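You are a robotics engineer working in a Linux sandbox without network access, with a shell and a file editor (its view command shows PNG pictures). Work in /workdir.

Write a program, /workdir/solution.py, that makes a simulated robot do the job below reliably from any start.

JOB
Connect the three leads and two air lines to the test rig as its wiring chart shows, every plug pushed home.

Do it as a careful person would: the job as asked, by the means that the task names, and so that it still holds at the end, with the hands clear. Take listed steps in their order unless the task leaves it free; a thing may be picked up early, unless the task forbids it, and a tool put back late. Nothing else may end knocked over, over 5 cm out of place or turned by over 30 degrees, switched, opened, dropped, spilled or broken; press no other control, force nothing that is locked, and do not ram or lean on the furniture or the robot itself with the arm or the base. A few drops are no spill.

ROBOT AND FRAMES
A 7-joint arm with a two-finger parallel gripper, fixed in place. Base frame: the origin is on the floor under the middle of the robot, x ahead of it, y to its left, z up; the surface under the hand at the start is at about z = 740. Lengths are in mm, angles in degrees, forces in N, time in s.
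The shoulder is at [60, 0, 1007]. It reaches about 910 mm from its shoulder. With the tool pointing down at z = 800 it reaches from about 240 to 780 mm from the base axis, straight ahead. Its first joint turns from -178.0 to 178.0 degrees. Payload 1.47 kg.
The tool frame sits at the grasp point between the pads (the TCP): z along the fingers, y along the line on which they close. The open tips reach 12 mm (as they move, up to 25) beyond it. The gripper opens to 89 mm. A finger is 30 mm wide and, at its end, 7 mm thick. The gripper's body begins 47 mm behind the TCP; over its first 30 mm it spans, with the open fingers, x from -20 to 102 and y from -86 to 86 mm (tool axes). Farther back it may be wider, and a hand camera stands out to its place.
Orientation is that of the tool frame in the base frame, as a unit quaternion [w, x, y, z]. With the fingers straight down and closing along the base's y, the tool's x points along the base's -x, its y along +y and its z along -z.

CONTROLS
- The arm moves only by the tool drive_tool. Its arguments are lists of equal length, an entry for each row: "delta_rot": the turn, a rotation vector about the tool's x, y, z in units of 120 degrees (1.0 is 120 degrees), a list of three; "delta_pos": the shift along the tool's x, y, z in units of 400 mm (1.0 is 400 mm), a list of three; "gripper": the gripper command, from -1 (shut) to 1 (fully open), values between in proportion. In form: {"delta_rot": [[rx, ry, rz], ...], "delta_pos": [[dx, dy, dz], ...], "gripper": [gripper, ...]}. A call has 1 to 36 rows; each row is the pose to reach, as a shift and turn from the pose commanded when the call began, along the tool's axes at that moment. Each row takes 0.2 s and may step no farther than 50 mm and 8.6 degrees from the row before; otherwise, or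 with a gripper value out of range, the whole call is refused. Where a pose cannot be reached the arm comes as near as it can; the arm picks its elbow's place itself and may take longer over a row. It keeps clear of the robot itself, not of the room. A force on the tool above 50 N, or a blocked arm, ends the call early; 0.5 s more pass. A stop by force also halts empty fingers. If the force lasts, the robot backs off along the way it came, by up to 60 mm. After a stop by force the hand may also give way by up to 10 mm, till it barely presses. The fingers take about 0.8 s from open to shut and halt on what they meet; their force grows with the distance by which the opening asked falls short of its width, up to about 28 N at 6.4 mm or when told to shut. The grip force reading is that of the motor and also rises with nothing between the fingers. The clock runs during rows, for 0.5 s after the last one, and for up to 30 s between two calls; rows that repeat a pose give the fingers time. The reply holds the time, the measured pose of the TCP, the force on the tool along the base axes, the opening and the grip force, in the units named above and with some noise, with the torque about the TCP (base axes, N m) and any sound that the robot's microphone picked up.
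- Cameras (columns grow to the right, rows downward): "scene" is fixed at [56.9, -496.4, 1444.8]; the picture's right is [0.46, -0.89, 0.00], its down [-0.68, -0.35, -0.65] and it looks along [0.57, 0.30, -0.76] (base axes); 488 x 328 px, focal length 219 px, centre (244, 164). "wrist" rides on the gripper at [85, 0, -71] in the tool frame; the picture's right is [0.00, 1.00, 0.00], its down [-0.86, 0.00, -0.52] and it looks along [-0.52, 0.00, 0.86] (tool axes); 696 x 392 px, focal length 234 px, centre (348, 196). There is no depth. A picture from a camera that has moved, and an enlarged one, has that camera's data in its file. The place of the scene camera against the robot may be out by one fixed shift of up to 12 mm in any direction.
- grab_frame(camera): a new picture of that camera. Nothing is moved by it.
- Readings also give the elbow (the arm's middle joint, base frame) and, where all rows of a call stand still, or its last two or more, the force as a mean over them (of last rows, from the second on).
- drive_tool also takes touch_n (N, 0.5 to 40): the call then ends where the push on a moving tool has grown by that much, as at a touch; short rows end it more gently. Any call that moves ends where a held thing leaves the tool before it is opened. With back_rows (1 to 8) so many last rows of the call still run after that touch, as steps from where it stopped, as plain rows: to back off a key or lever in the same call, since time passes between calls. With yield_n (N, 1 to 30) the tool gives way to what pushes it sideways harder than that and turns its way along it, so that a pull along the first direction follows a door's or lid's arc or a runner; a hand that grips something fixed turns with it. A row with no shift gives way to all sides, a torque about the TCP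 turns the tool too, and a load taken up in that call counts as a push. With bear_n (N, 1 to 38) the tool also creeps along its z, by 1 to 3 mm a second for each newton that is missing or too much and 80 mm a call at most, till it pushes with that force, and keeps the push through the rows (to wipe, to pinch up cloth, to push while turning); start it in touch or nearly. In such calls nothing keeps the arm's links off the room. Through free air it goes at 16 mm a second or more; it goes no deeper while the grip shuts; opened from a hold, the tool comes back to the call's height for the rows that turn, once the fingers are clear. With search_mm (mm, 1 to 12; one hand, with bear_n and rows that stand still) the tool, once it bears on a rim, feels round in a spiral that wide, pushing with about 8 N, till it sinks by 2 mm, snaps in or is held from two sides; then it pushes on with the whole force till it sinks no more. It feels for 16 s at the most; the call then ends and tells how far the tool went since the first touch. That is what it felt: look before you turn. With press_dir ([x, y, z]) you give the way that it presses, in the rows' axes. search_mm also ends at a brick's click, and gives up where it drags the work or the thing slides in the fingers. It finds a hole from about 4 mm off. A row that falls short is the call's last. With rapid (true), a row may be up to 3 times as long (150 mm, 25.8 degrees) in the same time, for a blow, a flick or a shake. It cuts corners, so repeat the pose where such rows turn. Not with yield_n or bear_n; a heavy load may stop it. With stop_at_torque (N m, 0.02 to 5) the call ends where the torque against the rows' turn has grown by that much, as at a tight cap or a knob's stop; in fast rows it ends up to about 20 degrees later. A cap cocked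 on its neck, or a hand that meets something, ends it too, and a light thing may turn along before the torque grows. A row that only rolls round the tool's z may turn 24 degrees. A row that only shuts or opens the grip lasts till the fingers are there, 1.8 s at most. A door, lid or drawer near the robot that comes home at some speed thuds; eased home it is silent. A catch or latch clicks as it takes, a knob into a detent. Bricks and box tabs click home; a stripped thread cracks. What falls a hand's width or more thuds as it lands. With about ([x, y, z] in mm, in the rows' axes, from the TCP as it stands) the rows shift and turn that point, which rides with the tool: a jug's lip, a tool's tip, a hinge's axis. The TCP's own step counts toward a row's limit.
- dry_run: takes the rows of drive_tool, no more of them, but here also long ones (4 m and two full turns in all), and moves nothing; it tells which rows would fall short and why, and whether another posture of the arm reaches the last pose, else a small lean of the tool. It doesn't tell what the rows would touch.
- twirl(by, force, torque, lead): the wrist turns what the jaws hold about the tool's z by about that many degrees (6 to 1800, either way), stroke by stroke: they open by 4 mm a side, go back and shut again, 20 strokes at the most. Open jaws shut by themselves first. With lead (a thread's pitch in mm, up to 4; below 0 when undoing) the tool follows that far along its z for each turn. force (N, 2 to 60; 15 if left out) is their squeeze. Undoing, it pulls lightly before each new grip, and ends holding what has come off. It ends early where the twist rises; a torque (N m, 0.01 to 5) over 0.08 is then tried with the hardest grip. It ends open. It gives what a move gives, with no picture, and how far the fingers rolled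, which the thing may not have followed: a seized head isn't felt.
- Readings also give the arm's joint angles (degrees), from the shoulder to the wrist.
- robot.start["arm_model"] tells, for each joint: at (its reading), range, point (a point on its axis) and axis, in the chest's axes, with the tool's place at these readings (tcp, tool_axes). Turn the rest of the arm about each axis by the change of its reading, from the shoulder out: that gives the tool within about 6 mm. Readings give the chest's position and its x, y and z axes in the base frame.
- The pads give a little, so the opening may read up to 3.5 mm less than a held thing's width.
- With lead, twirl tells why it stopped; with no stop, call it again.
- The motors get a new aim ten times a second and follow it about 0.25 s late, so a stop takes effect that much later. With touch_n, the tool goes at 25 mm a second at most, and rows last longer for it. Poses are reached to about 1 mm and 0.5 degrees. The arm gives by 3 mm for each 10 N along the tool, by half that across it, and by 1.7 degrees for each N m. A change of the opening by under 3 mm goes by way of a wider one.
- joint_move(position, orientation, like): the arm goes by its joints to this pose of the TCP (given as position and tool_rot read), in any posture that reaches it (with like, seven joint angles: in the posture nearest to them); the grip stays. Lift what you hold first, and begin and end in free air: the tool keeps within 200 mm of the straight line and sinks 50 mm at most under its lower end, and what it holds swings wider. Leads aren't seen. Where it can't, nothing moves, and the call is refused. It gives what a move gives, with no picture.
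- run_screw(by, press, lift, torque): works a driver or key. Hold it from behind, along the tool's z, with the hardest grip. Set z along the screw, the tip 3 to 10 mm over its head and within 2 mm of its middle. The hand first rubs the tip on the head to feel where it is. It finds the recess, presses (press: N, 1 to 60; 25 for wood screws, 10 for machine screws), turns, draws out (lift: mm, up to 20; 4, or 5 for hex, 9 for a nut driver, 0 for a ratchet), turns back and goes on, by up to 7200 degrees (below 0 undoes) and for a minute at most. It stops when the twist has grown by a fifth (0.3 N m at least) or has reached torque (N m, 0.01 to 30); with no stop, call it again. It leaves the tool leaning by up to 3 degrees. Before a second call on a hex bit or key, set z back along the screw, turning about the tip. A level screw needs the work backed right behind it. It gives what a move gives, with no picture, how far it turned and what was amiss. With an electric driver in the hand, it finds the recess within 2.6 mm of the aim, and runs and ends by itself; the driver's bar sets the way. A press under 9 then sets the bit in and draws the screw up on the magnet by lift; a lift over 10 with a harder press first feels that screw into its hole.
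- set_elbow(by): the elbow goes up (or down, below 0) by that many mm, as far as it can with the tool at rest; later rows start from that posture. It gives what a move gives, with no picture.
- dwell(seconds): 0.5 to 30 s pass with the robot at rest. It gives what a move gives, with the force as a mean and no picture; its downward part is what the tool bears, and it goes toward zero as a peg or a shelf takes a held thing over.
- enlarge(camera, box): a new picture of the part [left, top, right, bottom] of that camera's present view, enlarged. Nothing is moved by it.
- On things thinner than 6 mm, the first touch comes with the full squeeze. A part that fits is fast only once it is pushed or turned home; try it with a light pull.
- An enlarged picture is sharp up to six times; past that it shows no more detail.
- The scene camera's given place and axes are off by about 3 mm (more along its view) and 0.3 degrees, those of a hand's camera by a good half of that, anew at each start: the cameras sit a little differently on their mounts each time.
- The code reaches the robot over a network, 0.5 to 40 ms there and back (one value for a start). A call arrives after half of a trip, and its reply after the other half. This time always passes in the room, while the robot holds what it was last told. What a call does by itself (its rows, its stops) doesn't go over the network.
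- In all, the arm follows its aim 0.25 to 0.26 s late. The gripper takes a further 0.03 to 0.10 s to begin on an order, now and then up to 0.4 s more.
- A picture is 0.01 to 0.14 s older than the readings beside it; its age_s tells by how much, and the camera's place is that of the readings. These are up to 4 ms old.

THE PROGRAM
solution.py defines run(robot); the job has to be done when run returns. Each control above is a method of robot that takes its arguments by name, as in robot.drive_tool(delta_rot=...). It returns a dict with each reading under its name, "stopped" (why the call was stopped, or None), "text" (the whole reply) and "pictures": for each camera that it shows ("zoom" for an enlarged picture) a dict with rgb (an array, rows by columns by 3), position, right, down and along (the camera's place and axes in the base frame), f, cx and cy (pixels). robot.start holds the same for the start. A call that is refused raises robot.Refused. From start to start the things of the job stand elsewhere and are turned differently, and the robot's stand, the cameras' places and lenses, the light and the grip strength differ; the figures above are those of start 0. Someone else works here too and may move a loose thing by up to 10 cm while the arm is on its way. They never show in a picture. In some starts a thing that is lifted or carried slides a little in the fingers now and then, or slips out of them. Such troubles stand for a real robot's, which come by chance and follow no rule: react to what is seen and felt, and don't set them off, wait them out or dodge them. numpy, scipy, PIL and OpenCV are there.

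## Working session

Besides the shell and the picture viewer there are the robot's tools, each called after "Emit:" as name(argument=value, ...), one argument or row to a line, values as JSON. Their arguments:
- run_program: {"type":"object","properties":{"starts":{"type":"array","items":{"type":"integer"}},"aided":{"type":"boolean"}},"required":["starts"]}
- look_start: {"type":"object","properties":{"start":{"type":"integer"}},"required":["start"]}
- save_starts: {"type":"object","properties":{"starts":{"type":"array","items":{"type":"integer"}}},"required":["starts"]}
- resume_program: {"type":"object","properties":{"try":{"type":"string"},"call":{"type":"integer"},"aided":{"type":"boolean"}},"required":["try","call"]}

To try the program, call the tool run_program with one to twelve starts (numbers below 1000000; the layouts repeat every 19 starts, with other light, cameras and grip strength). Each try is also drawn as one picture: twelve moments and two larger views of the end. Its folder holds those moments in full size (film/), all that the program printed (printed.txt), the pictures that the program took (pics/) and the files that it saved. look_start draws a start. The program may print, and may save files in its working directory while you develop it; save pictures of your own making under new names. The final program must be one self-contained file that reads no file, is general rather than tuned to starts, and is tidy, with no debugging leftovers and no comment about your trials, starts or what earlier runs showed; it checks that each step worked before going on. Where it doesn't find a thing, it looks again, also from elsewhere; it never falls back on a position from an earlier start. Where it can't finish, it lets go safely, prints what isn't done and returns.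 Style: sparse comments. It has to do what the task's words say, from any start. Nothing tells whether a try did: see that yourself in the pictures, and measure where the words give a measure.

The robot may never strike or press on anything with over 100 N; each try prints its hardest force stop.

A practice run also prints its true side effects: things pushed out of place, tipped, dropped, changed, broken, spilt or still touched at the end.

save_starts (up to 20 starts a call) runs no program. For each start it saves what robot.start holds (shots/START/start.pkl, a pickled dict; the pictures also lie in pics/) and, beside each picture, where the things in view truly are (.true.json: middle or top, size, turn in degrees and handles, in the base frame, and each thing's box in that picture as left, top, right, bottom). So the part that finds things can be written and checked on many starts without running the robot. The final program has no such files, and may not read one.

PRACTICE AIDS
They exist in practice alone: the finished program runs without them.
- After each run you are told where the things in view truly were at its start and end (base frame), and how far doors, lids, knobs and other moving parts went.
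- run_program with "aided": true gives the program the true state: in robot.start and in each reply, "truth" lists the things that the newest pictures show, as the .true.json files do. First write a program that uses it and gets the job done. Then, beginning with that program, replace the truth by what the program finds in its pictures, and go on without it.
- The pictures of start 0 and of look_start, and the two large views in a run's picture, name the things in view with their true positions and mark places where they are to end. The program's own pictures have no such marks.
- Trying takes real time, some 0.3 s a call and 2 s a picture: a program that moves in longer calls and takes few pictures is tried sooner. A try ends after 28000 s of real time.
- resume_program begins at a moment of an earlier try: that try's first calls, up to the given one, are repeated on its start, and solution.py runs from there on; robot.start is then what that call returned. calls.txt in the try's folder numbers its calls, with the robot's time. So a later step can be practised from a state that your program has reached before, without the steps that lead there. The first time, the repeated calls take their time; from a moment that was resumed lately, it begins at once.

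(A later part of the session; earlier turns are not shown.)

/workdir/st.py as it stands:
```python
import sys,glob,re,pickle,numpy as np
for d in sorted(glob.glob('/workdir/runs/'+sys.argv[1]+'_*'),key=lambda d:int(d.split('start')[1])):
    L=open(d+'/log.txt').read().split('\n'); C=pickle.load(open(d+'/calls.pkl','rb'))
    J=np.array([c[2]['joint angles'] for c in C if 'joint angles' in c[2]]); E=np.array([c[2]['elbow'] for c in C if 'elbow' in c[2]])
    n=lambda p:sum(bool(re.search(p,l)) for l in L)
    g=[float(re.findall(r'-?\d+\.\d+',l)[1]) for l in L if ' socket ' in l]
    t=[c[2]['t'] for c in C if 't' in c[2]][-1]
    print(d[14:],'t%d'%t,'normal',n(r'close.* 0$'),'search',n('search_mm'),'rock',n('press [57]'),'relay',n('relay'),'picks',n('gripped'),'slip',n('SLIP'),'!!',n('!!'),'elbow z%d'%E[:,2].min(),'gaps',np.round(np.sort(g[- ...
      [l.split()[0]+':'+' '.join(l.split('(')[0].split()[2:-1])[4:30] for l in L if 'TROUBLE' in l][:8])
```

Emit:
run_program(
  starts=[306,313,315,317,305,307,311,312],
  aided=true,
)

```text
start 306: the program ran to its end; ended at 1002 s after 602 calls; force stops 0; side effects: none; picture: runs/017_start306/film.png
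truly, at the start (base frame, mm): green lead middle [409.0, 239.0, 743.0]; green plug middle [423.0, 136.0, 747.0], turned -157.0 degrees; green plug middle [474.0, 157.0, 747.0], turned -157.0 degrees; yellow lead middle [552.0, 377.0, 743.0]; yellow plug middle [502.0, 286.0, 747.0], turned 167.0 degrees; yellow plug middle [556.0, 274.0, 747.0], turned 167.0 degrees; orange lead middle [668.0, 305.0, 743.0]; orange plug middle [636.0, 206.0, 747.0], turned 177.0 degrees; orange plug middle [691.0, 203.0, 747.0], turned 177.0 degrees; black air line middle [397.0, -470.0, 743.0]; black plug middle [363.0, -374.0, 747.0], turned 4.0 degrees; black plug middle [418.0, -370.0, 747.0], turned 4.0 degrees; blue air line middle [624.0, -448.0, 743.0]; blue plug middle [627.0, -346.0, 747.0], turned -17.0 degrees; blue plug middle [679.0, -363.0, 747.0], turned -17.0 degrees
truly, at the end (base frame, mm): green lead middle [413.0, 37.0, 761.0]; green plug middle [496.0, -31.0, 776.0], turned 89.0 degrees; green plug middle [496.0, 102.0, 776.0], turned -90.0 degrees; yellow lead middle [404.0, 79.0, 758.0]; yellow plug middle [496.0, 9.0, 776.0], turned -90.0 degrees; yellow plug middle [496.0, 161.0, 776.0], turned -90.0 degrees; orange lead middle [405.0, -22.0, 766.0]; orange plug middle [496.0, 49.0, 776.0], turned -90.0 degrees; orange plug middle [496.0, -82.0, 776.0], turned 91.0 degrees; black air line middle [401.0, -222.0, 768.0]; black plug middle [494.0, -264.0, 776.0], turned 90.0 degrees; black plug middle [494.0, -175.0, 776.0], turned -90.0 degrees; blue air line middle [401.0, -193.0, 757.0]; blue plug middle [494.0, -135.0, 776.0], turned -90.0 degrees; blue plug middle [494.0, -224.0, 776.0], turned -90.0 degrees
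Setback: the lead slipped out of the fingers
Setback: the lead slipped out of the fingers
Setback: the lead slipped out of the fingers
All ten plugs are home.

start 313: the program ran to its end; ended at 889 s after 534 calls; force stops 0; side effects: none; picture: runs/017_start313/film.png
truly, at the start (base frame, mm): green lead middle [492.0, 374.0, 743.0]; green plug middle [451.0, 279.0, 747.0], turned 172.0 degrees; green plug middle [505.0, 271.0, 747.0], turned 172.0 degrees; yellow lead middle [547.0, 223.0, 747.0]; yellow plug middle [495.0, 146.0, 747.0], turned 146.0 degrees; yellow plug middle [539.0, 116.0, 747.0], turned 147.0 degrees; orange lead middle [750.0, 343.0, 743.0]; orange plug middle [685.0, 261.0, 747.0], turned 157.0 degrees; orange plug middle [736.0, 240.0, 747.0], turned 157.0 degrees; black air line middle [416.0, -348.0, 743.0]; black plug middle [395.0, -249.0, 747.0], turned -4.0 degrees; black plug middle [450.0, -253.0, 747.0], turned -4.0 degrees; blue air line middle [514.0, -420.0, 743.0]; blue plug middle [501.0, -319.0, 747.0], turned -8.0 degrees; blue plug middle [555.0, -327.0, 747.0], turned -8.0 degrees; wiring chart middle [822.0, -110.0, 873.0], turned -98.0 degrees
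truly, at the end (base frame, mm): green lead middle [457.0, 27.0, 766.0]; green plug middle [546.0, 102.0, 776.0], turned -90.0 degrees; green plug middle [546.0, -31.0, 776.0], turned 90.0 degrees; yellow lead middle [458.0, 70.0, 761.0]; yellow plug middle [546.0, 9.0, 776.0], turned -90.0 degrees; yellow plug middle [546.0, 161.0, 776.0], turned -90.0 degrees; orange lead middle [452.0, -6.0, 768.0]; orange plug middle [546.0, -82.0, 776.0], turned -90.0 degrees; orange plug middle [546.0, 49.0, 776.0], turned -90.0 degrees; black air line middle [450.0, -213.0, 758.0]; black plug middle [544.0, -175.0, 776.0], turned -90.0 degrees; black plug middle [544.0, -264.0, 776.0], turned -90.0 degrees; blue air line middle [449.0, -177.0, 759.0]; blue plug middle [544.0, -135.0, 776.0], turned -90.0 degrees; blue plug middle [543.0, -224.0, 777.0], turned -91.0 degrees; wiring chart middle [822.0, -110.0, 873.0], turned -98.0 degrees
Setback: the lead slipped out of the fingers
All ten plugs are home.

start 315: the program ran to its end; ended at 1083 s after 663 calls; force stops 0; side effects: none; picture: runs/017_start315/film.png
truly, at the start (base frame, mm): green lead middle [337.0, 202.0, 743.0]; green plug middle [332.0, 98.0, 747.0], turned -167.0 degrees; green plug middle [386.0, 110.0, 747.0], turned -167.0 degrees; yellow lead middle [450.0, 265.0, 743.0]; yellow plug middle [441.0, 161.0, 747.0], turned -169.0 degrees; yellow plug middle [495.0, 171.0, 747.0], turned -169.0 degrees; orange lead middle [670.0, 311.0, 743.0]; orange plug middle [655.0, 208.0, 747.0], turned -173.0 degrees; orange plug middle [710.0, 215.0, 747.0], turned -173.0 degrees; black air line middle [384.0, -382.0, 743.0]; black plug middle [362.0, -283.0, 747.0], turned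 -3.0 degrees; black plug middle [417.0, -286.0, 747.0], turned -3.0 degrees; blue air line middle [452.0, -504.0, 743.0]; blue plug middle [424.0, -407.0, 747.0], turned -1.0 degrees; blue plug middle [475.0, -405.0, 747.0], turned 2.0 degrees
truly, at the end (base frame, mm): green lead middle [353.0, -5.0, 762.0]; green plug middle [446.0, -81.0, 776.0], turned 85.0 degrees; green plug middle [446.0, 52.0, 776.0], turned -90.0 degrees; yellow lead middle [357.0, 40.0, 764.0]; yellow plug middle [446.0, 111.0, 776.0], turned 88.0 degrees; yellow plug middle [446.0, -41.0, 776.0], turned -90.0 degrees; orange lead middle [354.0, -71.0, 766.0]; orange plug middle [446.0, -1.0, 776.0], turned -90.0 degrees; orange plug middle [446.0, -132.0, 775.0], turned 92.0 degrees; black air line middle [350.0, -265.0, 760.0]; black plug middle [444.0, -225.0, 776.0], turned -90.0 degrees; black plug middle [444.0, -314.0, 776.0], turned -89.0 degrees; blue air line middle [350.0, -236.0, 768.0]; blue plug middle [444.0, -274.0, 776.0], turned 90.0 degrees; blue plug middle [444.0, -185.0, 776.0], turned -90.0 degrees
Setback: the lead slipped out of the fingers
Setback: the lead slipped out of the fingers
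Setback: the lead slipped out of the fingers
Setback: the lead slipped out of the fingers
Setback: the lead slipped out of the fingers
All ten plugs are home.

start 317: the program ran to its end; ended at 1114 s after 661 calls; force stops 0; side effects: none; picture: runs/017_start317/film.png
truly, at the start (base frame, mm): green lead middle [460.0, 299.0, 744.0]; green plug middle [388.0, 223.0, 747.0], turned 152.0 degrees; green plug middle [438.0, 197.0, 747.0], turned 153.0 degrees; yellow lead middle [516.0, 297.0, 744.0]; yellow plug middle [490.0, 196.0, 747.0], turned -180.0 degrees; yellow plug middle [544.0, 197.0, 747.0], turned -179.0 degrees; orange lead middle [668.0, 340.0, 743.0]; orange plug middle [624.0, 246.0, 747.0], turned 170.0 degrees; orange plug middle [678.0, 237.0, 747.0], turned 170.0 degrees; black air line middle [531.0, -488.0, 743.0]; black plug middle [493.0, -394.0, 747.0], turned 6.0 degrees; black plug middle [548.0, -388.0, 747.0], turned 6.0 degrees; blue air line middle [614.0, -527.0, 743.0]; blue plug middle [633.0, -427.0, 747.0], turned -26.0 degrees; blue plug middle [683.0, -451.0, 747.0], turned -26.0 degrees
truly, at the end (base frame, mm): green lead middle [454.0, -15.0, 767.0]; green plug middle [546.0, -81.0, 775.0], turned -84.0 degrees; green plug middle [546.0, 52.0, 776.0], turned 90.0 degrees; yellow lead middle [455.0, 39.0, 758.0]; yellow plug middle [546.0, -41.0, 776.0], turned -90.0 degrees; yellow plug middle [546.0, 111.0, 776.0], turned -90.0 degrees; orange lead middle [453.0, -74.0, 776.0]; orange plug middle [546.0, -1.0, 776.0], turned -90.0 degrees; orange plug middle [546.0, -132.0, 776.0], turned 90.0 degrees; black air line middle [455.0, -266.0, 755.0]; black plug middle [544.0,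 -225.0, 776.0], turned -90.0 degrees; black plug middle [544.0, -314.0, 776.0], turned -90.0 degrees; blue air line middle [449.0, -226.0, 758.0]; blue plug middle [544.0, -185.0, 776.0], turned -90.0 degrees; blue plug middle [544.0, -274.0, 776.0], turned -90.0 degrees
Setback: the lead slipped out of the fingers
Setback: the lead slipped out of the fingers
Setback: the lead slipped out of the fingers
Setback: the lead slipped out of the fingers
Setback: the lead slipped out of the fingers
All ten plugs are home.

start 305: the program ran to its end; ended at 1307 s after 774 calls; force stops 0; side effects: none; picture: runs/017_start305/film.png
truly, at the start (base frame, mm): green lead middle [454.0, 346.0, 744.0]; green plug middle [384.0, 270.0, 747.0], turned 153.0 degrees; green plug middle [432.0, 244.0, 747.0], turned 152.0 degrees; yellow lead middle [498.0, 410.0, 743.0]; yellow plug middle [499.0, 306.0, 747.0], turned -164.0 degrees; yellow plug middle [552.0, 322.0, 747.0], turned -164.0 degrees; orange lead middle [606.0, 352.0, 743.0]; orange plug middle [621.0, 249.0, 747.0], turned -156.0 degrees; orange plug middle [672.0, 271.0, 747.0], turned -156.0 degrees; black air line middle [337.0, -395.0, 743.0]; black plug middle [359.0, -296.0, 747.0], turned -28.0 degrees; black plug middle [408.0, -322.0, 747.0], turned -28.0 degrees; blue air line middle [488.0, -373.0, 743.0]; blue plug middle [469.0, -273.0, 747.0], turned -5.0 degrees; blue plug middle [524.0, -278.0, 747.0], turned -5.0 degrees; wiring chart middle [803.0, 54.0, 873.0], turned -90.0 degrees
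truly, at the end (base frame, mm): green lead middle [403.0, 97.0, 759.0]; green plug middle [496.0, 19.0, 776.0], turned -90.0 degrees; green plug middle [496.0, 152.0, 776.0], turned -90.0 degrees; yellow lead middle [410.0, 123.0, 762.0]; yellow plug middle [496.0, 211.0, 776.0], turned -90.0 degrees; yellow plug middle [496.0, 59.0, 776.0], turned 91.0 degrees; orange lead middle [441.0, 44.0, 774.0]; orange plug middle [496.0, -32.0, 776.0], turned 90.0 degrees; orange plug middle [496.0, 99.0, 776.0], turned 90.0 degrees; black air line middle [400.0, -164.0, 758.0]; black plug middle [494.0, -125.0, 776.0], turned -90.0 degrees; black plug middle [494.0, -214.0, 776.0], turned -90.0 degrees; blue air line middle [402.0, -129.0, 761.0]; blue plug middle [494.0, -85.0, 776.0], turned 90.0 degrees; blue plug middle [494.0, -174.0, 776.0], turned 89.0 degrees
Setback: the lead slipped out of the fingers
Setback: the lead slipped out of the fingers
Setback: the lead slipped out of the fingers
Setback: the lead slipped out of the fingers
Setback: the plug has slid in the fingers
Setback: the plug did not go home
Setback: the lead slipped out of the fingers
All ten plugs are home.

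start 307: the program ran to its end; ended at 916 s after 570 calls; force stops 0; side effects: none; picture: runs/017_start307/film.png
truly, at the start (base frame, mm): green lead middle [446.0, 307.0, 752.0]; green plug middle [394.0, 232.0, 747.0], turned 143.0 degrees; green plug middle [438.0, 199.0, 747.0], turned 144.0 degrees; yellow lead middle [416.0, 416.0, 743.0]; yellow plug middle [432.0, 313.0, 747.0], turned -156.0 degrees; yellow plug middle [482.0, 335.0, 747.0], turned -156.0 degrees; orange lead middle [629.0, 352.0, 743.0]; orange plug middle [609.0, 251.0, 747.0], turned -176.0 degrees; orange plug middle [664.0, 255.0, 747.0], turned -176.0 degrees; black air line middle [357.0, -295.0, 743.0]; black plug middle [306.0, -207.0, 747.0], turned 15.0 degrees; black plug middle [359.0, -193.0, 747.0], turned 15.0 degrees; blue air line middle [573.0, -416.0, 743.0]; blue plug middle [589.0, -315.0, 747.0], turned -25.0 degrees; blue plug middle [639.0, -338.0, 747.0], turned -25.0 degrees
truly, at the end (base frame, mm): green lead middle [357.0, 65.0, 758.0]; green plug middle [446.0, 19.0, 776.0], turned -90.0 degrees; green plug middle [446.0, 152.0, 776.0], turned -90.0 degrees; yellow lead middle [354.0, 130.0, 759.0]; yellow plug middle [446.0, 59.0, 776.0], turned -90.0 degrees; yellow plug middle [446.0, 211.0, 776.0], turned -90.0 degrees; orange lead middle [354.0, 28.0, 766.0]; orange plug middle [446.0, 99.0, 776.0], turned -90.0 degrees; orange plug middle [446.0, -32.0, 776.0], turned 91.0 degrees; black air line middle [351.0, -175.0, 767.0]; black plug middle [444.0, -214.0, 776.0], turned 90.0 degrees; black plug middle [444.0, -125.0, 776.0], turned -90.0 degrees; blue air line middle [385.0, -152.0, 765.0]; blue plug middle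 [444.0, -85.0, 776.0], turned 90.0 degrees; blue plug middle [444.0, -174.0, 776.0], turned -91.0 degrees
Setback: the lead slipped out of the fingers
Setback: the lead slipped out of the fingers
All ten plugs are home.

start 311: the program ran to its end; ended at 1034 s after 630 calls; force stops 0; side effects: none; picture: runs/017_start311/film.png
truly, at the start (base frame, mm): green lead middle [371.0, 324.0, 743.0]; green plug middle [326.0, 230.0, 747.0], turned 170.0 degrees; green plug middle [380.0, 221.0, 747.0], turned 170.0 degrees; yellow lead middle [400.0, 230.0, 743.0]; yellow plug middle [359.0, 130.0, 747.0], turned -164.0 degrees; yellow plug middle [412.0, 146.0, 747.0], turned -164.0 degrees; orange lead middle [615.0, 291.0, 743.0]; orange plug middle [575.0, 196.0, 747.0], turned 173.0 degrees; orange plug middle [630.0, 188.0, 747.0], turned 173.0 degrees; black air line middle [359.0, -323.0, 743.0]; black plug middle [329.0, -226.0, 747.0], turned 1.0 degrees; black plug middle [384.0, -225.0, 747.0], turned 1.0 degrees; blue air line middle [459.0, -454.0, 743.0]; blue plug middle [415.0, -362.0, 747.0], turned 10.0 degrees; blue plug middle [470.0, -353.0, 747.0], turned 10.0 degrees; wiring chart middle [779.0, -146.0, 873.0], turned -85.0 degrees
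truly, at the end (base frame, mm): green lead middle [352.0, 40.0, 758.0]; green plug middle [446.0, -31.0, 776.0], turned -90.0 degrees; green plug middle [446.0, 102.0, 776.0], turned -90.0 degrees; yellow lead middle [360.0, 99.0, 757.0]; yellow plug middle [446.0, 9.0, 776.0], turned -90.0 degrees; yellow plug middle [446.0, 161.0, 776.0], turned -90.0 degrees; orange lead middle [353.0, -15.0, 760.0]; orange plug middle [446.0, -82.0, 776.0], turned -90.0 degrees; orange plug middle [446.0, 49.0, 776.0], turned 90.0 degrees; black air line middle [349.0, -222.0, 761.0]; black plug middle [444.0, -264.0, 776.0], turned 92.0 degrees; black plug middle [444.0, -175.0, 776.0], turned -90.0 degrees; blue air line middle [349.0, -179.0, 760.0]; blue plug middle [444.0, -135.0, 776.0], turned -90.0 degrees; blue plug middle [443.0, -224.0, 777.0], turned -91.0 degrees
Setback: the lead slipped out of the fingers
Setback: the lead slipped out of the fingers
Setback: the lead slipped out of the fingers
Setback: the lead slipped out of the fingers
Setback: the lead slipped out of the fingers
All ten plugs are home.

start 312: the program ran to its end; ended at 1017 s after 637 calls; force stops 0; side effects: none; picture: runs/017_start312/film.png
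truly, at the start (base frame, mm): green lead middle [310.0, 304.0, 743.0]; green plug middle [347.0, 206.0, 747.0], turned -144.0 degrees; green plug middle [391.0, 239.0, 747.0], turned -144.0 degrees; yellow lead middle [588.0, 229.0, 743.0]; yellow plug middle [578.0, 165.0, 747.0], turned 148.0 degrees; yellow plug middle [624.0, 137.0, 747.0], turned 148.0 degrees; orange lead middle [623.0, 378.0, 743.0]; orange plug middle [582.0, 283.0, 747.0], turned 172.0 degrees; orange plug middle [636.0, 276.0, 747.0], turned 172.0 degrees; black air line middle [443.0, -340.0, 743.0]; black plug middle [368.0, -274.0, 747.0], turned 36.0 degrees; black plug middle [413.0, -242.0, 747.0], turned 36.0 degrees; blue air line middle [530.0, -438.0, 743.0]; blue plug middle [495.0, -342.0, 747.0], turned 5.0 degrees; blue plug middle [550.0, -338.0, 747.0], turned 5.0 degrees
truly, at the end (base frame, mm): green lead middle [352.0, 41.0, 757.0]; green plug middle [446.0, -31.0, 776.0], turned -90.0 degrees; green plug middle [446.0, 102.0, 776.0], turned -90.0 degrees; yellow lead middle [360.0, 88.0, 756.0]; yellow plug middle [446.0, 161.0, 776.0], turned 90.0 degrees; yellow plug middle [446.0, 9.0, 776.0], turned -90.0 degrees; orange lead middle [352.0, -13.0, 760.0]; orange plug middle [446.0, -82.0, 776.0], turned -90.0 degrees; orange plug middle [446.0, 49.0, 776.0], turned -90.0 degrees; black air line middle [351.0, -209.0, 759.0]; black plug middle [444.0, -175.0, 776.0], turned -90.0 degrees; black plug middle [444.0, -264.0, 776.0], turned -90.0 degrees; blue air line middle [351.0, -184.0, 767.0]; blue plug middle [444.0, -224.0, 776.0], turned 89.0 degrees; blue plug middle [444.0, -135.0, 776.0], turned -90.0 degrees
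Setback: the lead slipped out of the fingers
Setback: the lead slipped out of the fingers
Setback: the lead slipped out of the fingers
Setback: the lead slipped out of the fingers
All ten plugs are home.
```

```bash
cd /workdir && python st.py 017 | tail -40 && python build.py && wc -l solution.py && cat build.py
```

```text
017_start305 t1307 normal 1 search 1 rock 0 relay 0 picks 17 slip 0 !! 4 elbow z1130 gaps [-0.8 -0.4 -0.2] ['73:lead slipped out of the fi', '196:lead slipped out of the fi', '216:lead slipped out of the fi', '334:lead slipped out of the fi', '376:plug has slid in the finge', '469:plug did not go home', '556:lead slipped out of the fi']
017_start306 t1001 normal 2 search 1 rock 0 relay 0 picks 13 slip 0 !! 1 elbow z1127 gaps [-0.8 -0.6 -0.2] ['65:lead slipped out of the fi', '263:lead slipped out of the fi', '487:lead slipped out of the fi']
017_start307 t916 normal 0 search 1 rock 0 relay 0 picks 12 slip 0 !! 1 elbow z1135 gaps [-0.5 -0.3 -0.1] ['429:lead slipped out of the fi', '449:lead slipped out of the fi']
017_start311 t1033 normal 0 search 1 rock 0 relay 0 picks 15 slip 0 !! 2 elbow z1191 gaps [-0.7 -0.5 -0.3] ['233:lead slipped out of the fi', '259:lead slipped out of the fi', '329:lead slipped out of the fi', '347:lead slipped out of the fi', '406:lead slipped out of the fi']
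017_start312 t1016 normal 2 search 2 rock 0 relay 0 picks 14 slip 0 !! 0 elbow z1130 gaps [-1.1 -0.9 -0. ] ['68:lead slipped out of the fi', '138:lead slipped out of the fi', '160:lead slipped out of the fi', '181:lead slipped out of the fi']
017_start313 t889 normal 1 search 1 rock 0 relay 0 picks 11 slip 0 !! 1 elbow z1120 gaps [-0.2  0.   0.3] ['240:lead slipped out of the fi']
017_start315 t1082 normal 1 search 1 rock 0 relay 0 picks 15 slip 0 !! 3 elbow z1174 gaps [-0.9 -0.6 -0.1] ['65:lead slipped out of the fi', '89:lead slipped out of the fi', '209:lead slipped out of the fi', '230:lead slipped out of the fi', '396:lead slipped out of the fi']
017_start317 t1113 normal 0 search 1 rock 0 relay 0 picks 15 slip 0 !! 3 elbow z1093 gaps [-1.  -0.7 -0.6] ['70:lead slipped out of the fi', '276:lead slipped out of the fi', '305:lead slipped out of the fi', '325:lead slipped out of the fi', '450:lead slipped out of the fi']
1421 lines
1421 solution.py
import glob,sys
dbg=len(sys.argv)>1
s=''.join(open(f).read() for f in sorted(glob.glob('/workdir/src/[a-z]_*.py' if dbg else '/workdir/src/[a-y]_*.py')))
if not dbg: s=''.join(l for l in s.splitlines(True) if '# DEBUG' not in l)
compile(s,'solution.py','exec'); open('/workdir/solution.py','w').write(s); print(len(s.splitlines()),'lines')
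```

```bash
cd /workdir && sed -n 1,520p solution.py
```

```text
"""Wires the test rig: reads the chart, finds rig and plugs with the hand camera, and pushes every plug home."""
import contextlib
import functools
import itertools

import cv2
import numpy as np
from scipy.optimize import least_squares, linear_sum_assignment
from scipy.sparse.csgraph import dijkstra
from scipy.spatial import cKDTree
from scipy.spatial.transform import Rotation

TABLE = 740.0
BENCH_DEPTH = 205.0
UP = np.array([0.0, 0.0, 1.0])
SHOULDER = np.array([60.0, 0.0, 1007.0])
ARM_REACH, WRIST_LENGTH = 712.0, 277.0

# Rig axes: s along the row of sockets from BEAM, d out of the socket face, h above the bench.
SOCKETS = {"BEAM": 0, "GAUGE": 59, "HUB 1": 112, "HUB 2": 152, "HUB 3": 192, "PROBE": 243,
           "VALVE A": 296, "VALVE B": 336, "PUSHER OUT": 385, "PUSHER IN": 425}
AIR_SOCKETS = ("VALVE A", "VALVE B", "PUSHER OUT", "PUSHER IN")
AIR_LINES = ("blue", "black")
SOCKET_H = 36.0
RIG_BOXES = [((-38, -100, 0), (463, 5, 12)), ((-25, -92, 0), (446, 0, 62)),
             ((-20, -90, 0), (85, -40, 92)), ((220, -112, 0), (410, -40, 90))]

# Plug, measured back from the front of its collar.
RADIUS, COLLAR, BODY, BOOT = 7.0, 8.0, 28.0, 38.0
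BARREL_SHAPE, BOOT_SHAPE = ((8.0, 6.85), (27.0, 6.85), (28.2, 6.0)), ((28.2, 4.3), (38.0, 2.6))
PIN = {"orange": 14.0, "yellow": 14.0, "green": 14.0, "blue": 10.0, "black": 10.0}
TINT = {"orange": (0.53, 0.28, 0.19), "yellow": (0.45, 0.40, 0.15), "green": (0.22, 0.46, 0.32),
        "blue": (0.13, 0.30, 0.57)}

TIP = 24.5
MAX_OPENING = 89.0
GRASP_OPENING, GRASP_BACK, GRASP_RISE, LEAN, CLOSE_LOOK = 24.0, 21.0, 19.5, 6.0, 28.0
HANG_HEIGHT, HANG_BEHIND, TOUCH_DOWN = 450.0, 60.0, 350.0
CABLE_LENGTH = 270.0
PUSH, SNAG, STIFFNESS = 16.0, 5.0, 2.2
PROUD, DROOP = 0.8, 0.6

# How far a plug may be from where it is expected: x, y, z, heading and tilt.
ON_BENCH = np.array([10.0, 10.0, 1.0, 20.0, 3.0])
FLAT = np.array([10.0, 10.0, 0.01, 20.0, 0.01])
IN_HAND = np.array([2.0, 2.0, 2.0, 2.0, 4.0])
IN_SOCKET = np.array([3.0, 3.0, 0.3, 2.0, 1.0])


def unit(v):
    return v / np.linalg.norm(v, axis=-1, keepdims=True)


def wrap(angle):
    return (angle + 180.0) % 360.0 - 180.0


def soften(misses, scale):
    """Residuals in which large misses count for little."""
    return scale * np.sign(misses) * np.sqrt(np.log1p((misses / scale) ** 2))


def direction(heading, tilt=0.0):
    h, t = np.radians([heading, tilt])
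    return np.array([np.cos(h) * np.cos(t), np.sin(h) * np.cos(t), np.sin(t)])


def tool_axes(yaw, pitch=0.0, roll=0.0):
    """Fingers down and the camera behind them, facing along yaw; pitch swings the fingers forward, roll to the left."""
    return Rotation.from_euler("ZYX", [yaw, -pitch, roll], degrees=True).as_matrix() @ np.diag([-1.0, 1.0, -1.0])


def measured_pose(reading):
    w, x, y, z = reading["tool_rot"]
    return np.array(reading["position"], float), Rotation.from_quat([x, y, z, w]).as_matrix()


def corners(low, high):
    return np.array(list(itertools.product(*zip(low, high))), float)


def finger_boxes(opening):
    """Boxes round the two fingers and their links, in tool axes."""
    half = opening / 2
    tip = TIP - 12.5 * (max(opening - 30, 0) / 59) ** 2
    boxes = []
    for side in (-1, 1):
        for reach, out, top, bottom in ((15, 7, 12, 0), (15, 12, 38, 12), (17, 24, 54, 38), (18, 35, 72, 54)):
            inner = half if top < 60 else min(half, 15)
            boxes.append(((-reach, side * inner, tip - top), (reach, side * (half + out), tip - bottom)))
    return boxes


class View:
    """A picture from the hand. Its camera is placed from the tool's reading, so that eye and hand agree."""

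    def __init__(self, picture, reading, camera, mount):
        self.rgb = np.asarray(picture["rgb"], np.float32)
        self.smooth = cv2.GaussianBlur(np.sqrt(self.rgb), (0, 0), 0.8)
        self.f = float(picture["f"])
        self.centre = np.array([picture["cx"], picture["cy"]], float)
        self.size = np.array(self.rgb.shape[1::-1])
        self.tcp, self.tool = measured_pose(reading)
        self.given = self.tcp + self.tool @ camera[0], self.tool @ camera[1]
        self.opening = reading["grip_width"]
        self.set_mount(mount)

    def set_mount(self, mount):
        """Corrects the camera by a shift and a turn (degrees) in its own axes."""
        place, axes = self.given
        self.place = place + axes @ mount[:3]
        self.axes = axes @ Rotation.from_rotvec(mount[3:], degrees=True).as_matrix()

    def project(self, points):
        q = (np.asarray(points, float) - self.place) @ self.axes
        return self.centre + self.f * q[..., :2] / np.maximum(q[..., 2:], 1e-3)

    def on_plane(self, pixels, point, normal=UP):
        q = (np.asarray(pixels, float) - self.centre) / self.f
        rays = np.concatenate([q, np.ones_like(q[..., :1])], -1) @ self.axes.T
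        return self.place + rays * (((point - self.place) @ normal) / (rays @ normal))[..., None]

    def covered(self, solids, margin=0):
        """Mask of the pixels behind convex solids, each given by its corners."""
        mask = np.zeros(self.rgb.shape[:2], np.uint8)
        for points in solids:
            depth = (points - self.place) @ self.axes[:, 2] - 10
            near, far = points[depth <= 0], points[depth > 0]
            if len(far):
                cuts = [a + (b - a) * da / (da - db) for a, da in zip(near, depth[depth <= 0])
                        for b, db in zip(far, depth[depth > 0])]
                pixels = self.project(np.vstack([far] + cuts))
                cv2.fillConvexPoly(mask, cv2.convexHull(pixels.astype(np.int32)), 1)
        return cv2.dilate(mask, np.ones((2 * margin + 1,) * 2, np.uint8)) > 0

    def hand(self, margin=3):
        boxes = finger_boxes(self.opening) + [((-20, -50, -110), (26, 50, -46))]
        return self.covered([self.tcp + corners(*box) @ self.tool.T for box in boxes], margin)


def sample(image, pixels, outside=0.0):
    p = (np.asarray(pixels) - 0.5).astype(np.float32)
    grid = p if p.ndim == 3 else p.reshape(-1, p.shape[-2] if p.ndim > 1 else 1, 2)
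    values = cv2.remap(image.astype(np.float32), grid[..., 0], grid[..., 1], cv2.INTER_LINEAR,
                       borderValue=(outside,) * 3)
    return values.reshape(p.shape[:-1] + image.shape[2:])


def plane_grid(origin, across, down, width, height, step):
    a, b = np.meshgrid(np.arange(0, width, step), np.arange(0, height, step))
    return origin + a[..., None] * np.asarray(across, float) + b[..., None] * np.asarray(down, float)


def bench_colour(view):
    grid = plane_grid(np.array([330.0, -400.0, TABLE]), (1, 0, 0), (0, 1, 0), 350, 700, 5)
    pixels = view.project(grid)
    return np.median(sample(view.rgb, pixels)[sample(~view.hand(), pixels) > 0.99], axis=0)


def likeness(rgb, bench, colour):
    """About 1 where a pixel has the lead's colour and 0 on the bench."""
    n = cv2.GaussianBlur(rgb, (0, 0), 0.6) / bench
    total = n.sum(-1)
    chroma = (n + 0.02) / (total[..., None] + 0.06) - 1 / 3
    if colour == "black":
        warmth = np.clip(np.log((n[..., 0] + 0.04) / (n[..., 2] + 0.04)), 0, 1)
        dark = np.maximum((-np.log(total / 3 + 0.01) - warmth - 0.35) / 0.55, 0)
        return (dark * np.clip((0.15 - np.linalg.norm(chroma, axis=-1)) / 0.05, 0, 1)).astype(np.float32)
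    tint = np.array(TINT[colour]) - 1 / 3
    along = chroma @ tint / (tint @ tint)
    aside = np.linalg.norm(chroma - along[..., None] * tint, axis=-1) / np.linalg.norm(tint)
    return np.clip(along - 2.0 * np.maximum(aside - 0.12, 0), 0, 1).astype(np.float32)


def cable_map(view, bench, apart_from=None):
    return np.max([likeness(view.rgb, bench, colour) for colour in PIN if colour != apart_from], axis=0).clip(0, 1)


class Rig:
    def __init__(self, x, y, heading, bench_z=TABLE):
        self.heading = heading
        self.inward = direction(heading)
        self.origin = np.array([x, y, bench_z])
        self.axes = np.array([direction(heading - 90), -self.inward, UP])

    def point(self, *sdh):
        return self.origin + np.asarray(sdh[0] if len(sdh) == 1 else sdh, float) @ self.axes

    def local(self, points):
        return (points - self.origin) @ self.axes.T

    def socket(self, name):
        return self.point(SOCKETS[name], 0, SOCKET_H)


def find_rig(view, bench):
    """Rough pose of the rig from the colours of its modules and the dark edge of its base."""
    free = ~view.hand()
    yellow, blue = (likeness(view.rgb, bench, c) * free for c in ("yellow", "blue"))
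    dark = np.clip((0.9 - (view.rgb / bench).mean(-1)) / 0.4, 0, 1) * free * (1 - yellow) * (1 - blue)
    maps = [cv2.GaussianBlur(m.astype(np.float32), (0, 0), 1.0) for m in (yellow, blue, dark)]
    grid = plane_grid(np.array([200.0, -700.0, TABLE + 62]), (1, 0, 0), (0, 1, 0), 700, 1400, 3)
    spots = []
    for m in maps[:2]:
        solid = cv2.erode((sample(m, view.project(grid)) > 0.5).astype(np.uint8), np.ones((7, 7), np.uint8))
        count, labels = cv2.connectedComponents(solid)
        spots.append([grid[labels == k].mean(0) for k in range(1, count)])

    def patch(s, d, h):
        return np.array([(a, b, h) for a in np.linspace(*s, 12) for b in np.linspace(*d, 5)])

    tests = [(0, 1, patch((-20, 20), (-35, -2), 62)), (0, -0.5, patch((32, 40), (-35, -2), 62)),
             (1, 1, patch((35, 83), (-35, -2), 62)), (1, -0.5, patch((12, 20), (-35, -2), 62)),
             (1, -0.5, patch((97, 105), (-35, -2), 62)), (2, 1, patch((98, 264), (-85, -2), 62)),
             (2, -0.5, patch((276, 284), (-35, -2), 62)), (2, 1, patch((0, 440), (4, 5), 5)),
             (2, -1, patch((0, 440), (9, 14), 0))]

    def score(pose):
        rig = Rig(*pose)
        return sum(w * sample(maps[k], view.project(rig.point(p))).mean() for k, w, p in tests)

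    best = (2.2, None)
    for a, b in itertools.product(*spots):
        if 35 < np.linalg.norm(b - a) < 85:
            rough = np.degrees(np.arctan2(b[1] - a[1], b[0] - a[0])) + 90
            poses = [np.array([*(a - back * direction(h))[:2], wrap(h)])
                     for h in rough + np.arange(-45, 46, 3) for back in range(0, 61, 10)]
            pose = max(poses, key=score)
            for size in (8, 4, 4, 2, 2, 1):
                pose = max((pose + np.array(k) * (size, size, size / 5) for k in itertools.product((0, -1, 1), repeat=3)),
                           key=score)
            best = max(best, (score(pose), pose), key=lambda item: item[0])
    return None if best[1] is None else Rig(*best[1])


def find_ring(view, rig, name, reach, hidden):
    """Pixel of a socket's middle: the point round which the face is most nearly a set of circles."""
    step, half = 0.25, reach + 11.0
    across = rig.axes[0]
    grid = plane_grid(rig.socket(name) - half * across + half * UP, across, -UP, 2 * half + 0.1, 2 * half + 0.1, step)
    pixels = view.project(grid)
    shade = np.log(sample(view.rgb.mean(-1), pixels) + 25).astype(np.float32)
    r = np.hypot(*np.mgrid[-44:45, -44:45]) * step
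    score = 0
    for radius in np.arange(2.0, 9.6, 0.5):
        inner, outer = (np.exp(-0.5 * ((r - radius - k) / 0.3) ** 2) for k in (-0.45, 0.45))
        kernel = (outer / outer.sum() - inner / inner.sum()).astype(np.float32)
        score = score + radius * cv2.matchTemplate(shade, kernel, cv2.TM_CCORR) ** 2
    i, j = np.unravel_index(score.argmax(), score.shape)
    if not (0 < i < len(score) - 1 and 0 < j < len(score) - 1) or score[i, j] < 5 * np.median(score):
        return None
    if sample(hidden, pixels[i:i + 89, j:j + 89], 1.0).max() > 0:
        return None
    di, dj = ((a - c) / (2 * (a - 2 * b + c)) for a, b, c in (score[i - 1:i + 2, j], score[i, j - 1:j + 2]))
    return view.project(grid[i + 44, j + 44] + step * (dj * across - di * UP))


def find_rings(view, rig, reach):
    hidden = view.hand(1)
    found = []
    for name in SOCKETS:
        sight = view.place - rig.socket(name)
        if -unit(sight) @ rig.inward > 0.45 and np.linalg.norm(sight) < 260:
            pixel = find_ring(view, rig, name, reach, hidden)
            if pixel is not None:
                found.append((view, name, pixel))
    return found


def fit_rig(rings, rig, mount):
    """Pose of the rig and error of the camera's mount that best explain the sockets seen."""
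    views = list({id(view): view for view, _, _ in rings}.values())

    def misses(x):
        for view in views:
            view.set_mount(x[4:])
        trial = Rig(*x[:4])
        return np.array([(view.project(trial.socket(name)) - pixel) * np.linalg.norm(view.place - trial.socket(name))
                         / view.f for view, name, pixel in rings])

    def residuals(x):
        soft = soften(misses(x).ravel(), 0.15) / 0.15
        return np.concatenate([soft, [(x[3] - TABLE) / 1.0], x[4:7] / 2.5, x[7:] / 0.25])

    start = np.concatenate([rig.origin[:2], [rig.heading, rig.origin[2]], mount])
    rough = least_squares(lambda p: misses(np.concatenate([p, start[3:]])).ravel(), start[:3], loss="soft_l1").x
    x = least_squares(residuals, np.concatenate([rough, start[3:]])).x
    return Rig(*x[:4]), x[4:], np.linalg.norm(misses(x), axis=1)


class Chart:
    """The leaning board: a runs to the right from its middle, b up its slope."""
    ROWS = 228.0 - 48.0 * np.arange(5)
    LABELS = ((-194, -101), (71, 194))

    def __init__(self, x, y, heading):
        self.pose = np.array([x, y, heading], float)
        self.origin = np.array([x, y, TABLE])
        self.axes = np.array([direction(heading - 90), direction(heading, 60), direction(heading)])

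    def point(self, a, b, back=0.0):
        return self.origin + np.stack(np.broadcast_arrays(a, b, back), -1) @ self.axes

    def solid(self):
        return np.array([self.point(a, b, back) for a in (-212, 212) for b, back in ((0, 0), (308, 0), (0, 200))])

    def distance(self, points):
        q = points - self.origin
        return np.max([np.abs(q @ self.axes[0]) - 212, q @ np.cross(self.axes[0], self.axes[1]),
                       q @ self.axes[2] - 200, q[:, 2] - 268], axis=0)


def find_chart(view, bench, near=None):
    """Pose of the chart from its five coloured lines, in whatever order they come."""
    free = ~view.hand()
    inks = np.dstack([likeness(view.rgb, bench, colour) * free for colour in PIN]).clip(0, 1)
    scale = view.f / 234
    thick = cv2.morphologyEx(inks, cv2.MORPH_OPEN, np.ones((int(12 * scale),) * 2, np.uint8))
    inks = np.ascontiguousarray(inks - thick)
    a = np.array([-91, -86, -80, -50, -15, 20, 50, 55, 61, -104, 74], float)
    weights = np.array([1, 1, 1, 1, 1, 1, 1, 1, 1, -0.5, -0.5]) / 9

    def scores(poses, maps):
        values = np.zeros(len(poses))
        for heading in np.unique(poses[:, 2]):
            chosen = poses[:, 2] == heading
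            points = Chart(0, 0, heading).point(a[None], Chart.ROWS[:, None]).reshape(-1, 3)
            pixels = view.project(points + (poses[chosen] * (1, 1, 0))[:, None])
            rows = np.array([sample(m, pixels).reshape(-1, 5, len(a)) @ weights for m in maps])
            values[chosen] = np.sqrt(np.maximum(rows.max(2), 0)).mean(0)
        return values

    def blurred(width):
        return [cv2.GaussianBlur(inks[..., k], (0, 0), width * scale) for k in range(len(PIN))]

    spans = ((520, 900), (-520, 360), (-40, 41)) if near is None else near.pose[:, None] + [(-110, 111), (-110, 111), (-20, 21)]
    poses = np.array(list(itertools.product(*(np.arange(*span, step) for span, step in zip(spans, (10, 20, 5))))), float)
    pose = poses[scores(poses, blurred(2.0)).argmax()]
    sharp = blurred(0.7)
    steps = np.array(list(itertools.product((0, -1, 1, -2, 2), repeat=3)))
    for size in (4, 4, 2, 1, 0.5):
        poses = pose + steps * (size, 1.5 * size, size / 2)
        values = scores(poses, sharp)
        pose = poses[values.argmax()]
    return Chart(*pose) if values.max() > 0.45 else None


def word_shape(ink):
    """A word cut to its ink and scaled to a fixed size."""
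    rows, columns = (np.flatnonzero((ink > 0.5).any(axis)) for axis in (1, 0))
    if not len(rows):
        return np.zeros(64 * 16)
    ink = cv2.resize(ink[rows[0]:rows[-1] + 1, columns[0]:columns[-1] + 1], (64, 16), interpolation=cv2.INTER_AREA)
    ink = cv2.GaussianBlur(ink, (0, 0), 1.2)
    return unit((ink - ink.mean()).ravel() + 1e-6)


def word_match(ink, word):
    matches = []
    for font in (cv2.FONT_HERSHEY_SIMPLEX, cv2.FONT_HERSHEY_DUPLEX, cv2.FONT_HERSHEY_COMPLEX):
        model = cv2.putText(np.zeros((90, 320), np.uint8), word, (10, 65), font, 2.0, 255, 5, cv2.LINE_AA)
        matches.append(word_shape(ink) @ word_shape(model.astype(np.float32) / 255))
    return max(matches)


def label_match(ink, name):
    inked = np.flatnonzero((ink > 0.5).any(0))
    if " " not in name or len(inked) < 2:
        return word_match(ink, name)
    space = inked[np.diff(inked).argmax()] + 1
    return np.mean([word_match(part, word) for part, word in zip(np.hsplit(ink, [space]), name.split())])


def read_chart(view, chart):
    """The two sockets of each colour, or None where the chart is hidden or makes no sense."""
    names, colours = list(SOCKETS), list(PIN)
    hidden = view.hand()
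    blank = chart.point(np.arange(-60, 40, 5)[None], Chart.ROWS[:, None] - 11)
    paper = np.median(sample(view.rgb, view.project(blank)), (0, 1)) + 1
    inks = [likeness(view.rgb, paper, colour).clip(0, 1) for colour in colours]
    word_fit, colour_fit = [], []
    for row in Chart.ROWS:
        icons = view.project(chart.point(np.array([-89.0, -83.0, 52.0, 58.0]), row))
        colour_fit.append([sample(ink, icons).mean() for ink in inks])
        for left, right in Chart.LABELS:
            pixels = view.project(chart.point(np.arange(left, right, 0.4)[None], row + 7 - np.arange(-12.5, 12.5, 0.4)[:, None]))
            if sample(hidden, pixels, 1.0).max() > 0:
                return None
            shade = sample(view.rgb.mean(-1), pixels)
            dark, light = np.percentile(shade, (3, 80))
            ink = np.clip((light - shade) / max(light - dark, 1.0), 0, 1).astype(np.float32)
            word_fit.append([label_match(ink, name) for name in names])
    word_fit, colour_fit = np.array(word_fit), np.array(colour_fit)
    words, row_colours = (linear_sum_assignment(-fit)[1] for fit in (word_fit, colour_fit))
    if word_fit[np.arange(10), words].min() < 0.3 or colour_fit[np.arange(5), row_colours].min() < 0.3:
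        return None
    wiring = {colours[c]: (names[words[2 * k]], names[words[2 * k + 1]]) for k, c in enumerate(row_colours)}
    sensible = all((name in AIR_SOCKETS) == (colour in AIR_LINES) for colour, pair in wiring.items() for name in pair)
    return wiring if sensible else None


class Plug:
    """A plug's pose: the middle of its collar's front, and the heading and tilt of its pin."""

    def __init__(self, colour, pose, score=0.0):
        self.colour, self.pose, self.score = colour, np.array(pose, float), score
        self.front, self.heading, self.tilt = self.pose[:3], wrap(self.pose[3]), self.pose[4]
        self.axis = direction(self.heading, self.tilt)
        self.axes = np.array([-self.axis, direction(self.heading + 90), direction(self.heading, self.tilt + 90)])
        self.middle = self.front - (COLLAR + BODY) / 2 * self.axis

    def point(self, local):
        return self.front + local @ self.axes


# Where a plug shows its colour and where it does not: (back from the front, sideways, toward the camera, weight).
PLUG_SPOTS = np.array([(t, s, np.sqrt(49 - s * s), 1 / 16) for t in (11, 15, 20, 25) for s in (-4.5, 0, 4.5)]
                      + [(t, 0, 2.5, 1 / 24) for t in (31, 34, 38, 42, 47, 52)]
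                      + [(t, s, 0, -1 / 20) for t in (-13, -17, -21) for s in (-1.5, 1.5)]
                      + [(t, s, 0, -1 / 20) for t in (11, 15, 20, 25) for s in (-10.5, 10.5)]
                      + [(t, s, 0, -1 / 16) for t in (38, 43) for s in (-7, 7)]
                      + [(t, s, np.sqrt(49 - s * s), -1 / 12) for t in (1.5, 4.5) for s in (-4, 0, 4)])


def plug_scores(view, shade, middles, axes):
    """How well each pose matches a colour map: 1 at best."""
    fronts = middles + (COLLAR + BODY) / 2 * axes
    side = unit(np.cross(axes, view.place - middles))
    frames = np.stack([-axes, side, np.cross(side, axes)], 1)
    return sample(shade, view.project(fronts[:, None] + PLUG_SPOTS[:, :3] @ frames)).clip(0, 1) @ PLUG_SPOTS[:, 3]


def spot_plugs(view, shade, colour, height=TABLE + RADIUS):
    """Rough poses of the plugs of one colour that lie at about this height, best first."""
    grid = plane_grid(np.array([200.0, -700.0, height]), (1, 0, 0), (0, 1, 0), 700, 1300, 1.5)
    solid = (sample(shade, view.project(grid)) > 0.5).astype(np.uint8)
    depth = cv2.distanceTransform(solid, cv2.DIST_L2, 5) * 1.5
    count, labels, stats, centres = cv2.connectedComponentsWithStats((depth > 4.4).astype(np.uint8))
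    seeds = []
    for k in range(1, count):
        inside = np.where(labels == k, cv2.GaussianBlur(depth, (0, 0), 2), 0)
        while inside.max() > 0 and depth[labels == k].max() < 18 and len(seeds) < 40:
            i, j = np.unravel_index(inside.argmax(), inside.shape)
            seeds.append(grid[i, j])
            cv2.circle(inside, (int(j), int(i)), 10, 0, -1)
    shifts = np.array(list(itertools.product(np.arange(-9, 10, 1.5), np.arange(-9, 10, 1.5), [0], range(0, 360, 8))))
    axes = np.array([direction(h) for h in range(360)])[shifts[:, 3].astype(int)]
    found = []
    for seed in seeds:
        values = plug_scores(view, shade, seed + shifts[:, :3], axes)
        k = values.argmax()
        front = seed + shifts[k, :3] + (COLLAR + BODY) / 2 * axes[k]
        found.append(Plug(colour, [*front, shifts[k, 3], 0], values[k]))
    return distinct([plug for plug in found if plug.score > 0.4])


def distinct(plugs):
    kept = []
    for plug in sorted(plugs, key=lambda p: -p.score):
        if all(np.linalg.norm((plug.middle - other.middle)[:2]) > 13 for other in kept):
            kept.append(plug)
    return kept


def outline(view, plug):
    """Points (in the plug's axes) on the edge of its coloured part, with the outward normals in the picture."""
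    angles = np.radians(np.arange(0, 360, 7.5))

    def ring(back, radius):
        return np.column_stack([np.full(len(angles), back), radius * np.cos(angles), radius * np.sin(angles)])

    def hull(points):
        pixels = view.project(plug.point(points)).astype(np.float32)
        order = cv2.convexHull(pixels, returnPoints=False).ravel()
        return points[order], pixels[order]

    barrel, boot = (hull(np.vstack([ring(*circle) for circle in part])) for part in (BARREL_SHAPE, BOOT_SHAPE))
    scale = view.f / np.linalg.norm(view.place - plug.middle)
    points, normals = [], []
    for (corner, pixels), (_, other), open_end in ((barrel, boot, BARREL_SHAPE[0][0]), (boot, barrel, BOOT_SHAPE[-1][0])):
        for a, b, p, q in zip(corner, np.roll(corner, -1, 0), pixels, np.roll(pixels, -1, 0)):
            count = int(np.ceil(np.linalg.norm(b - a) / 1.5))
            for share in (np.arange(count) + 0.5) / count:
                pixel = p + share * (q - p)
                if not a[0] == b[0] == open_end and cv2.pointPolygonTest(other, tuple(map(float, pixel)), True) < -scale:
                    normal = unit(np.array([q[1] - p[1], p[0] - q[0]]))
                    points.append(a + share * (b - a))
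                    normals.append(normal * np.sign(normal @ (pixel - pixels.mean(0))))
    rim = ring(*BARREL_SHAPE[0])
    pixels = view.project(plug.point(rim))
    ahead = view.project(plug.point(rim - (1, 0, 0))) - pixels
    tangents = unit(np.roll(pixels, -1, 0) - np.roll(pixels, 1, 0))
    facing = (unit((rim * (0, 1, 1)) @ plug.axes) * unit(view.place - plug.point(rim))).sum(1) > 0.3
    for point, tangent, forward in zip(rim[facing], tangents[facing], ahead[facing]):
        normal = np.array([tangent[1], -tangent[0]])
        points.append(point)
        normals.append(normal * np.sign(normal @ forward))
    return np.array(points), np.array(normals), scale


def find_edges(view, shade, hidden, plug, reach):
    """Looks across the plug's outline for the steps where its colour ends."""
    points, normals, scale = outline(view, plug)
    step = max(0.08 * scale, 0.2)
    side = int(np.ceil(max(0.8 * scale, 1.2) / step))
    half = int(max(reach * scale, 1.5) / step) + side + 1
    start = view.project(plug.point(points))
    lines = start[:, None] + step * np.arange(-half, half + 1)[:, None] * normals[:, None]
    colour = sample(shade, lines)
    change = np.linalg.norm(np.gradient(sample(view.smooth, lines), axis=1), axis=-1)
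    drop = np.clip(np.roll(colour, side, 1) - np.roll(colour, -side, 1), 0, 0.5)
    strength = (change * drop * (sample(hidden, lines, 1.0) == 0))[:, side:-side]
    rows, peak = np.arange(len(points)), strength[:, 1:-1].argmax(1) + 1
    a, b, c = (strength[rows, peak + k] for k in (-1, 0, 1))
    shift = peak + side - half + np.clip((a - c) / np.minimum(2 * (a - 2 * b + c), -1e-9), -0.5, 0.5)
    visible = sample(hidden, start, 1.0) == 0
    good = visible & (drop[rows, peak + side] > 0.25)
    return points[good], normals[good], (start + step * shift[:, None] * normals)[good], scale, visible.sum()
```

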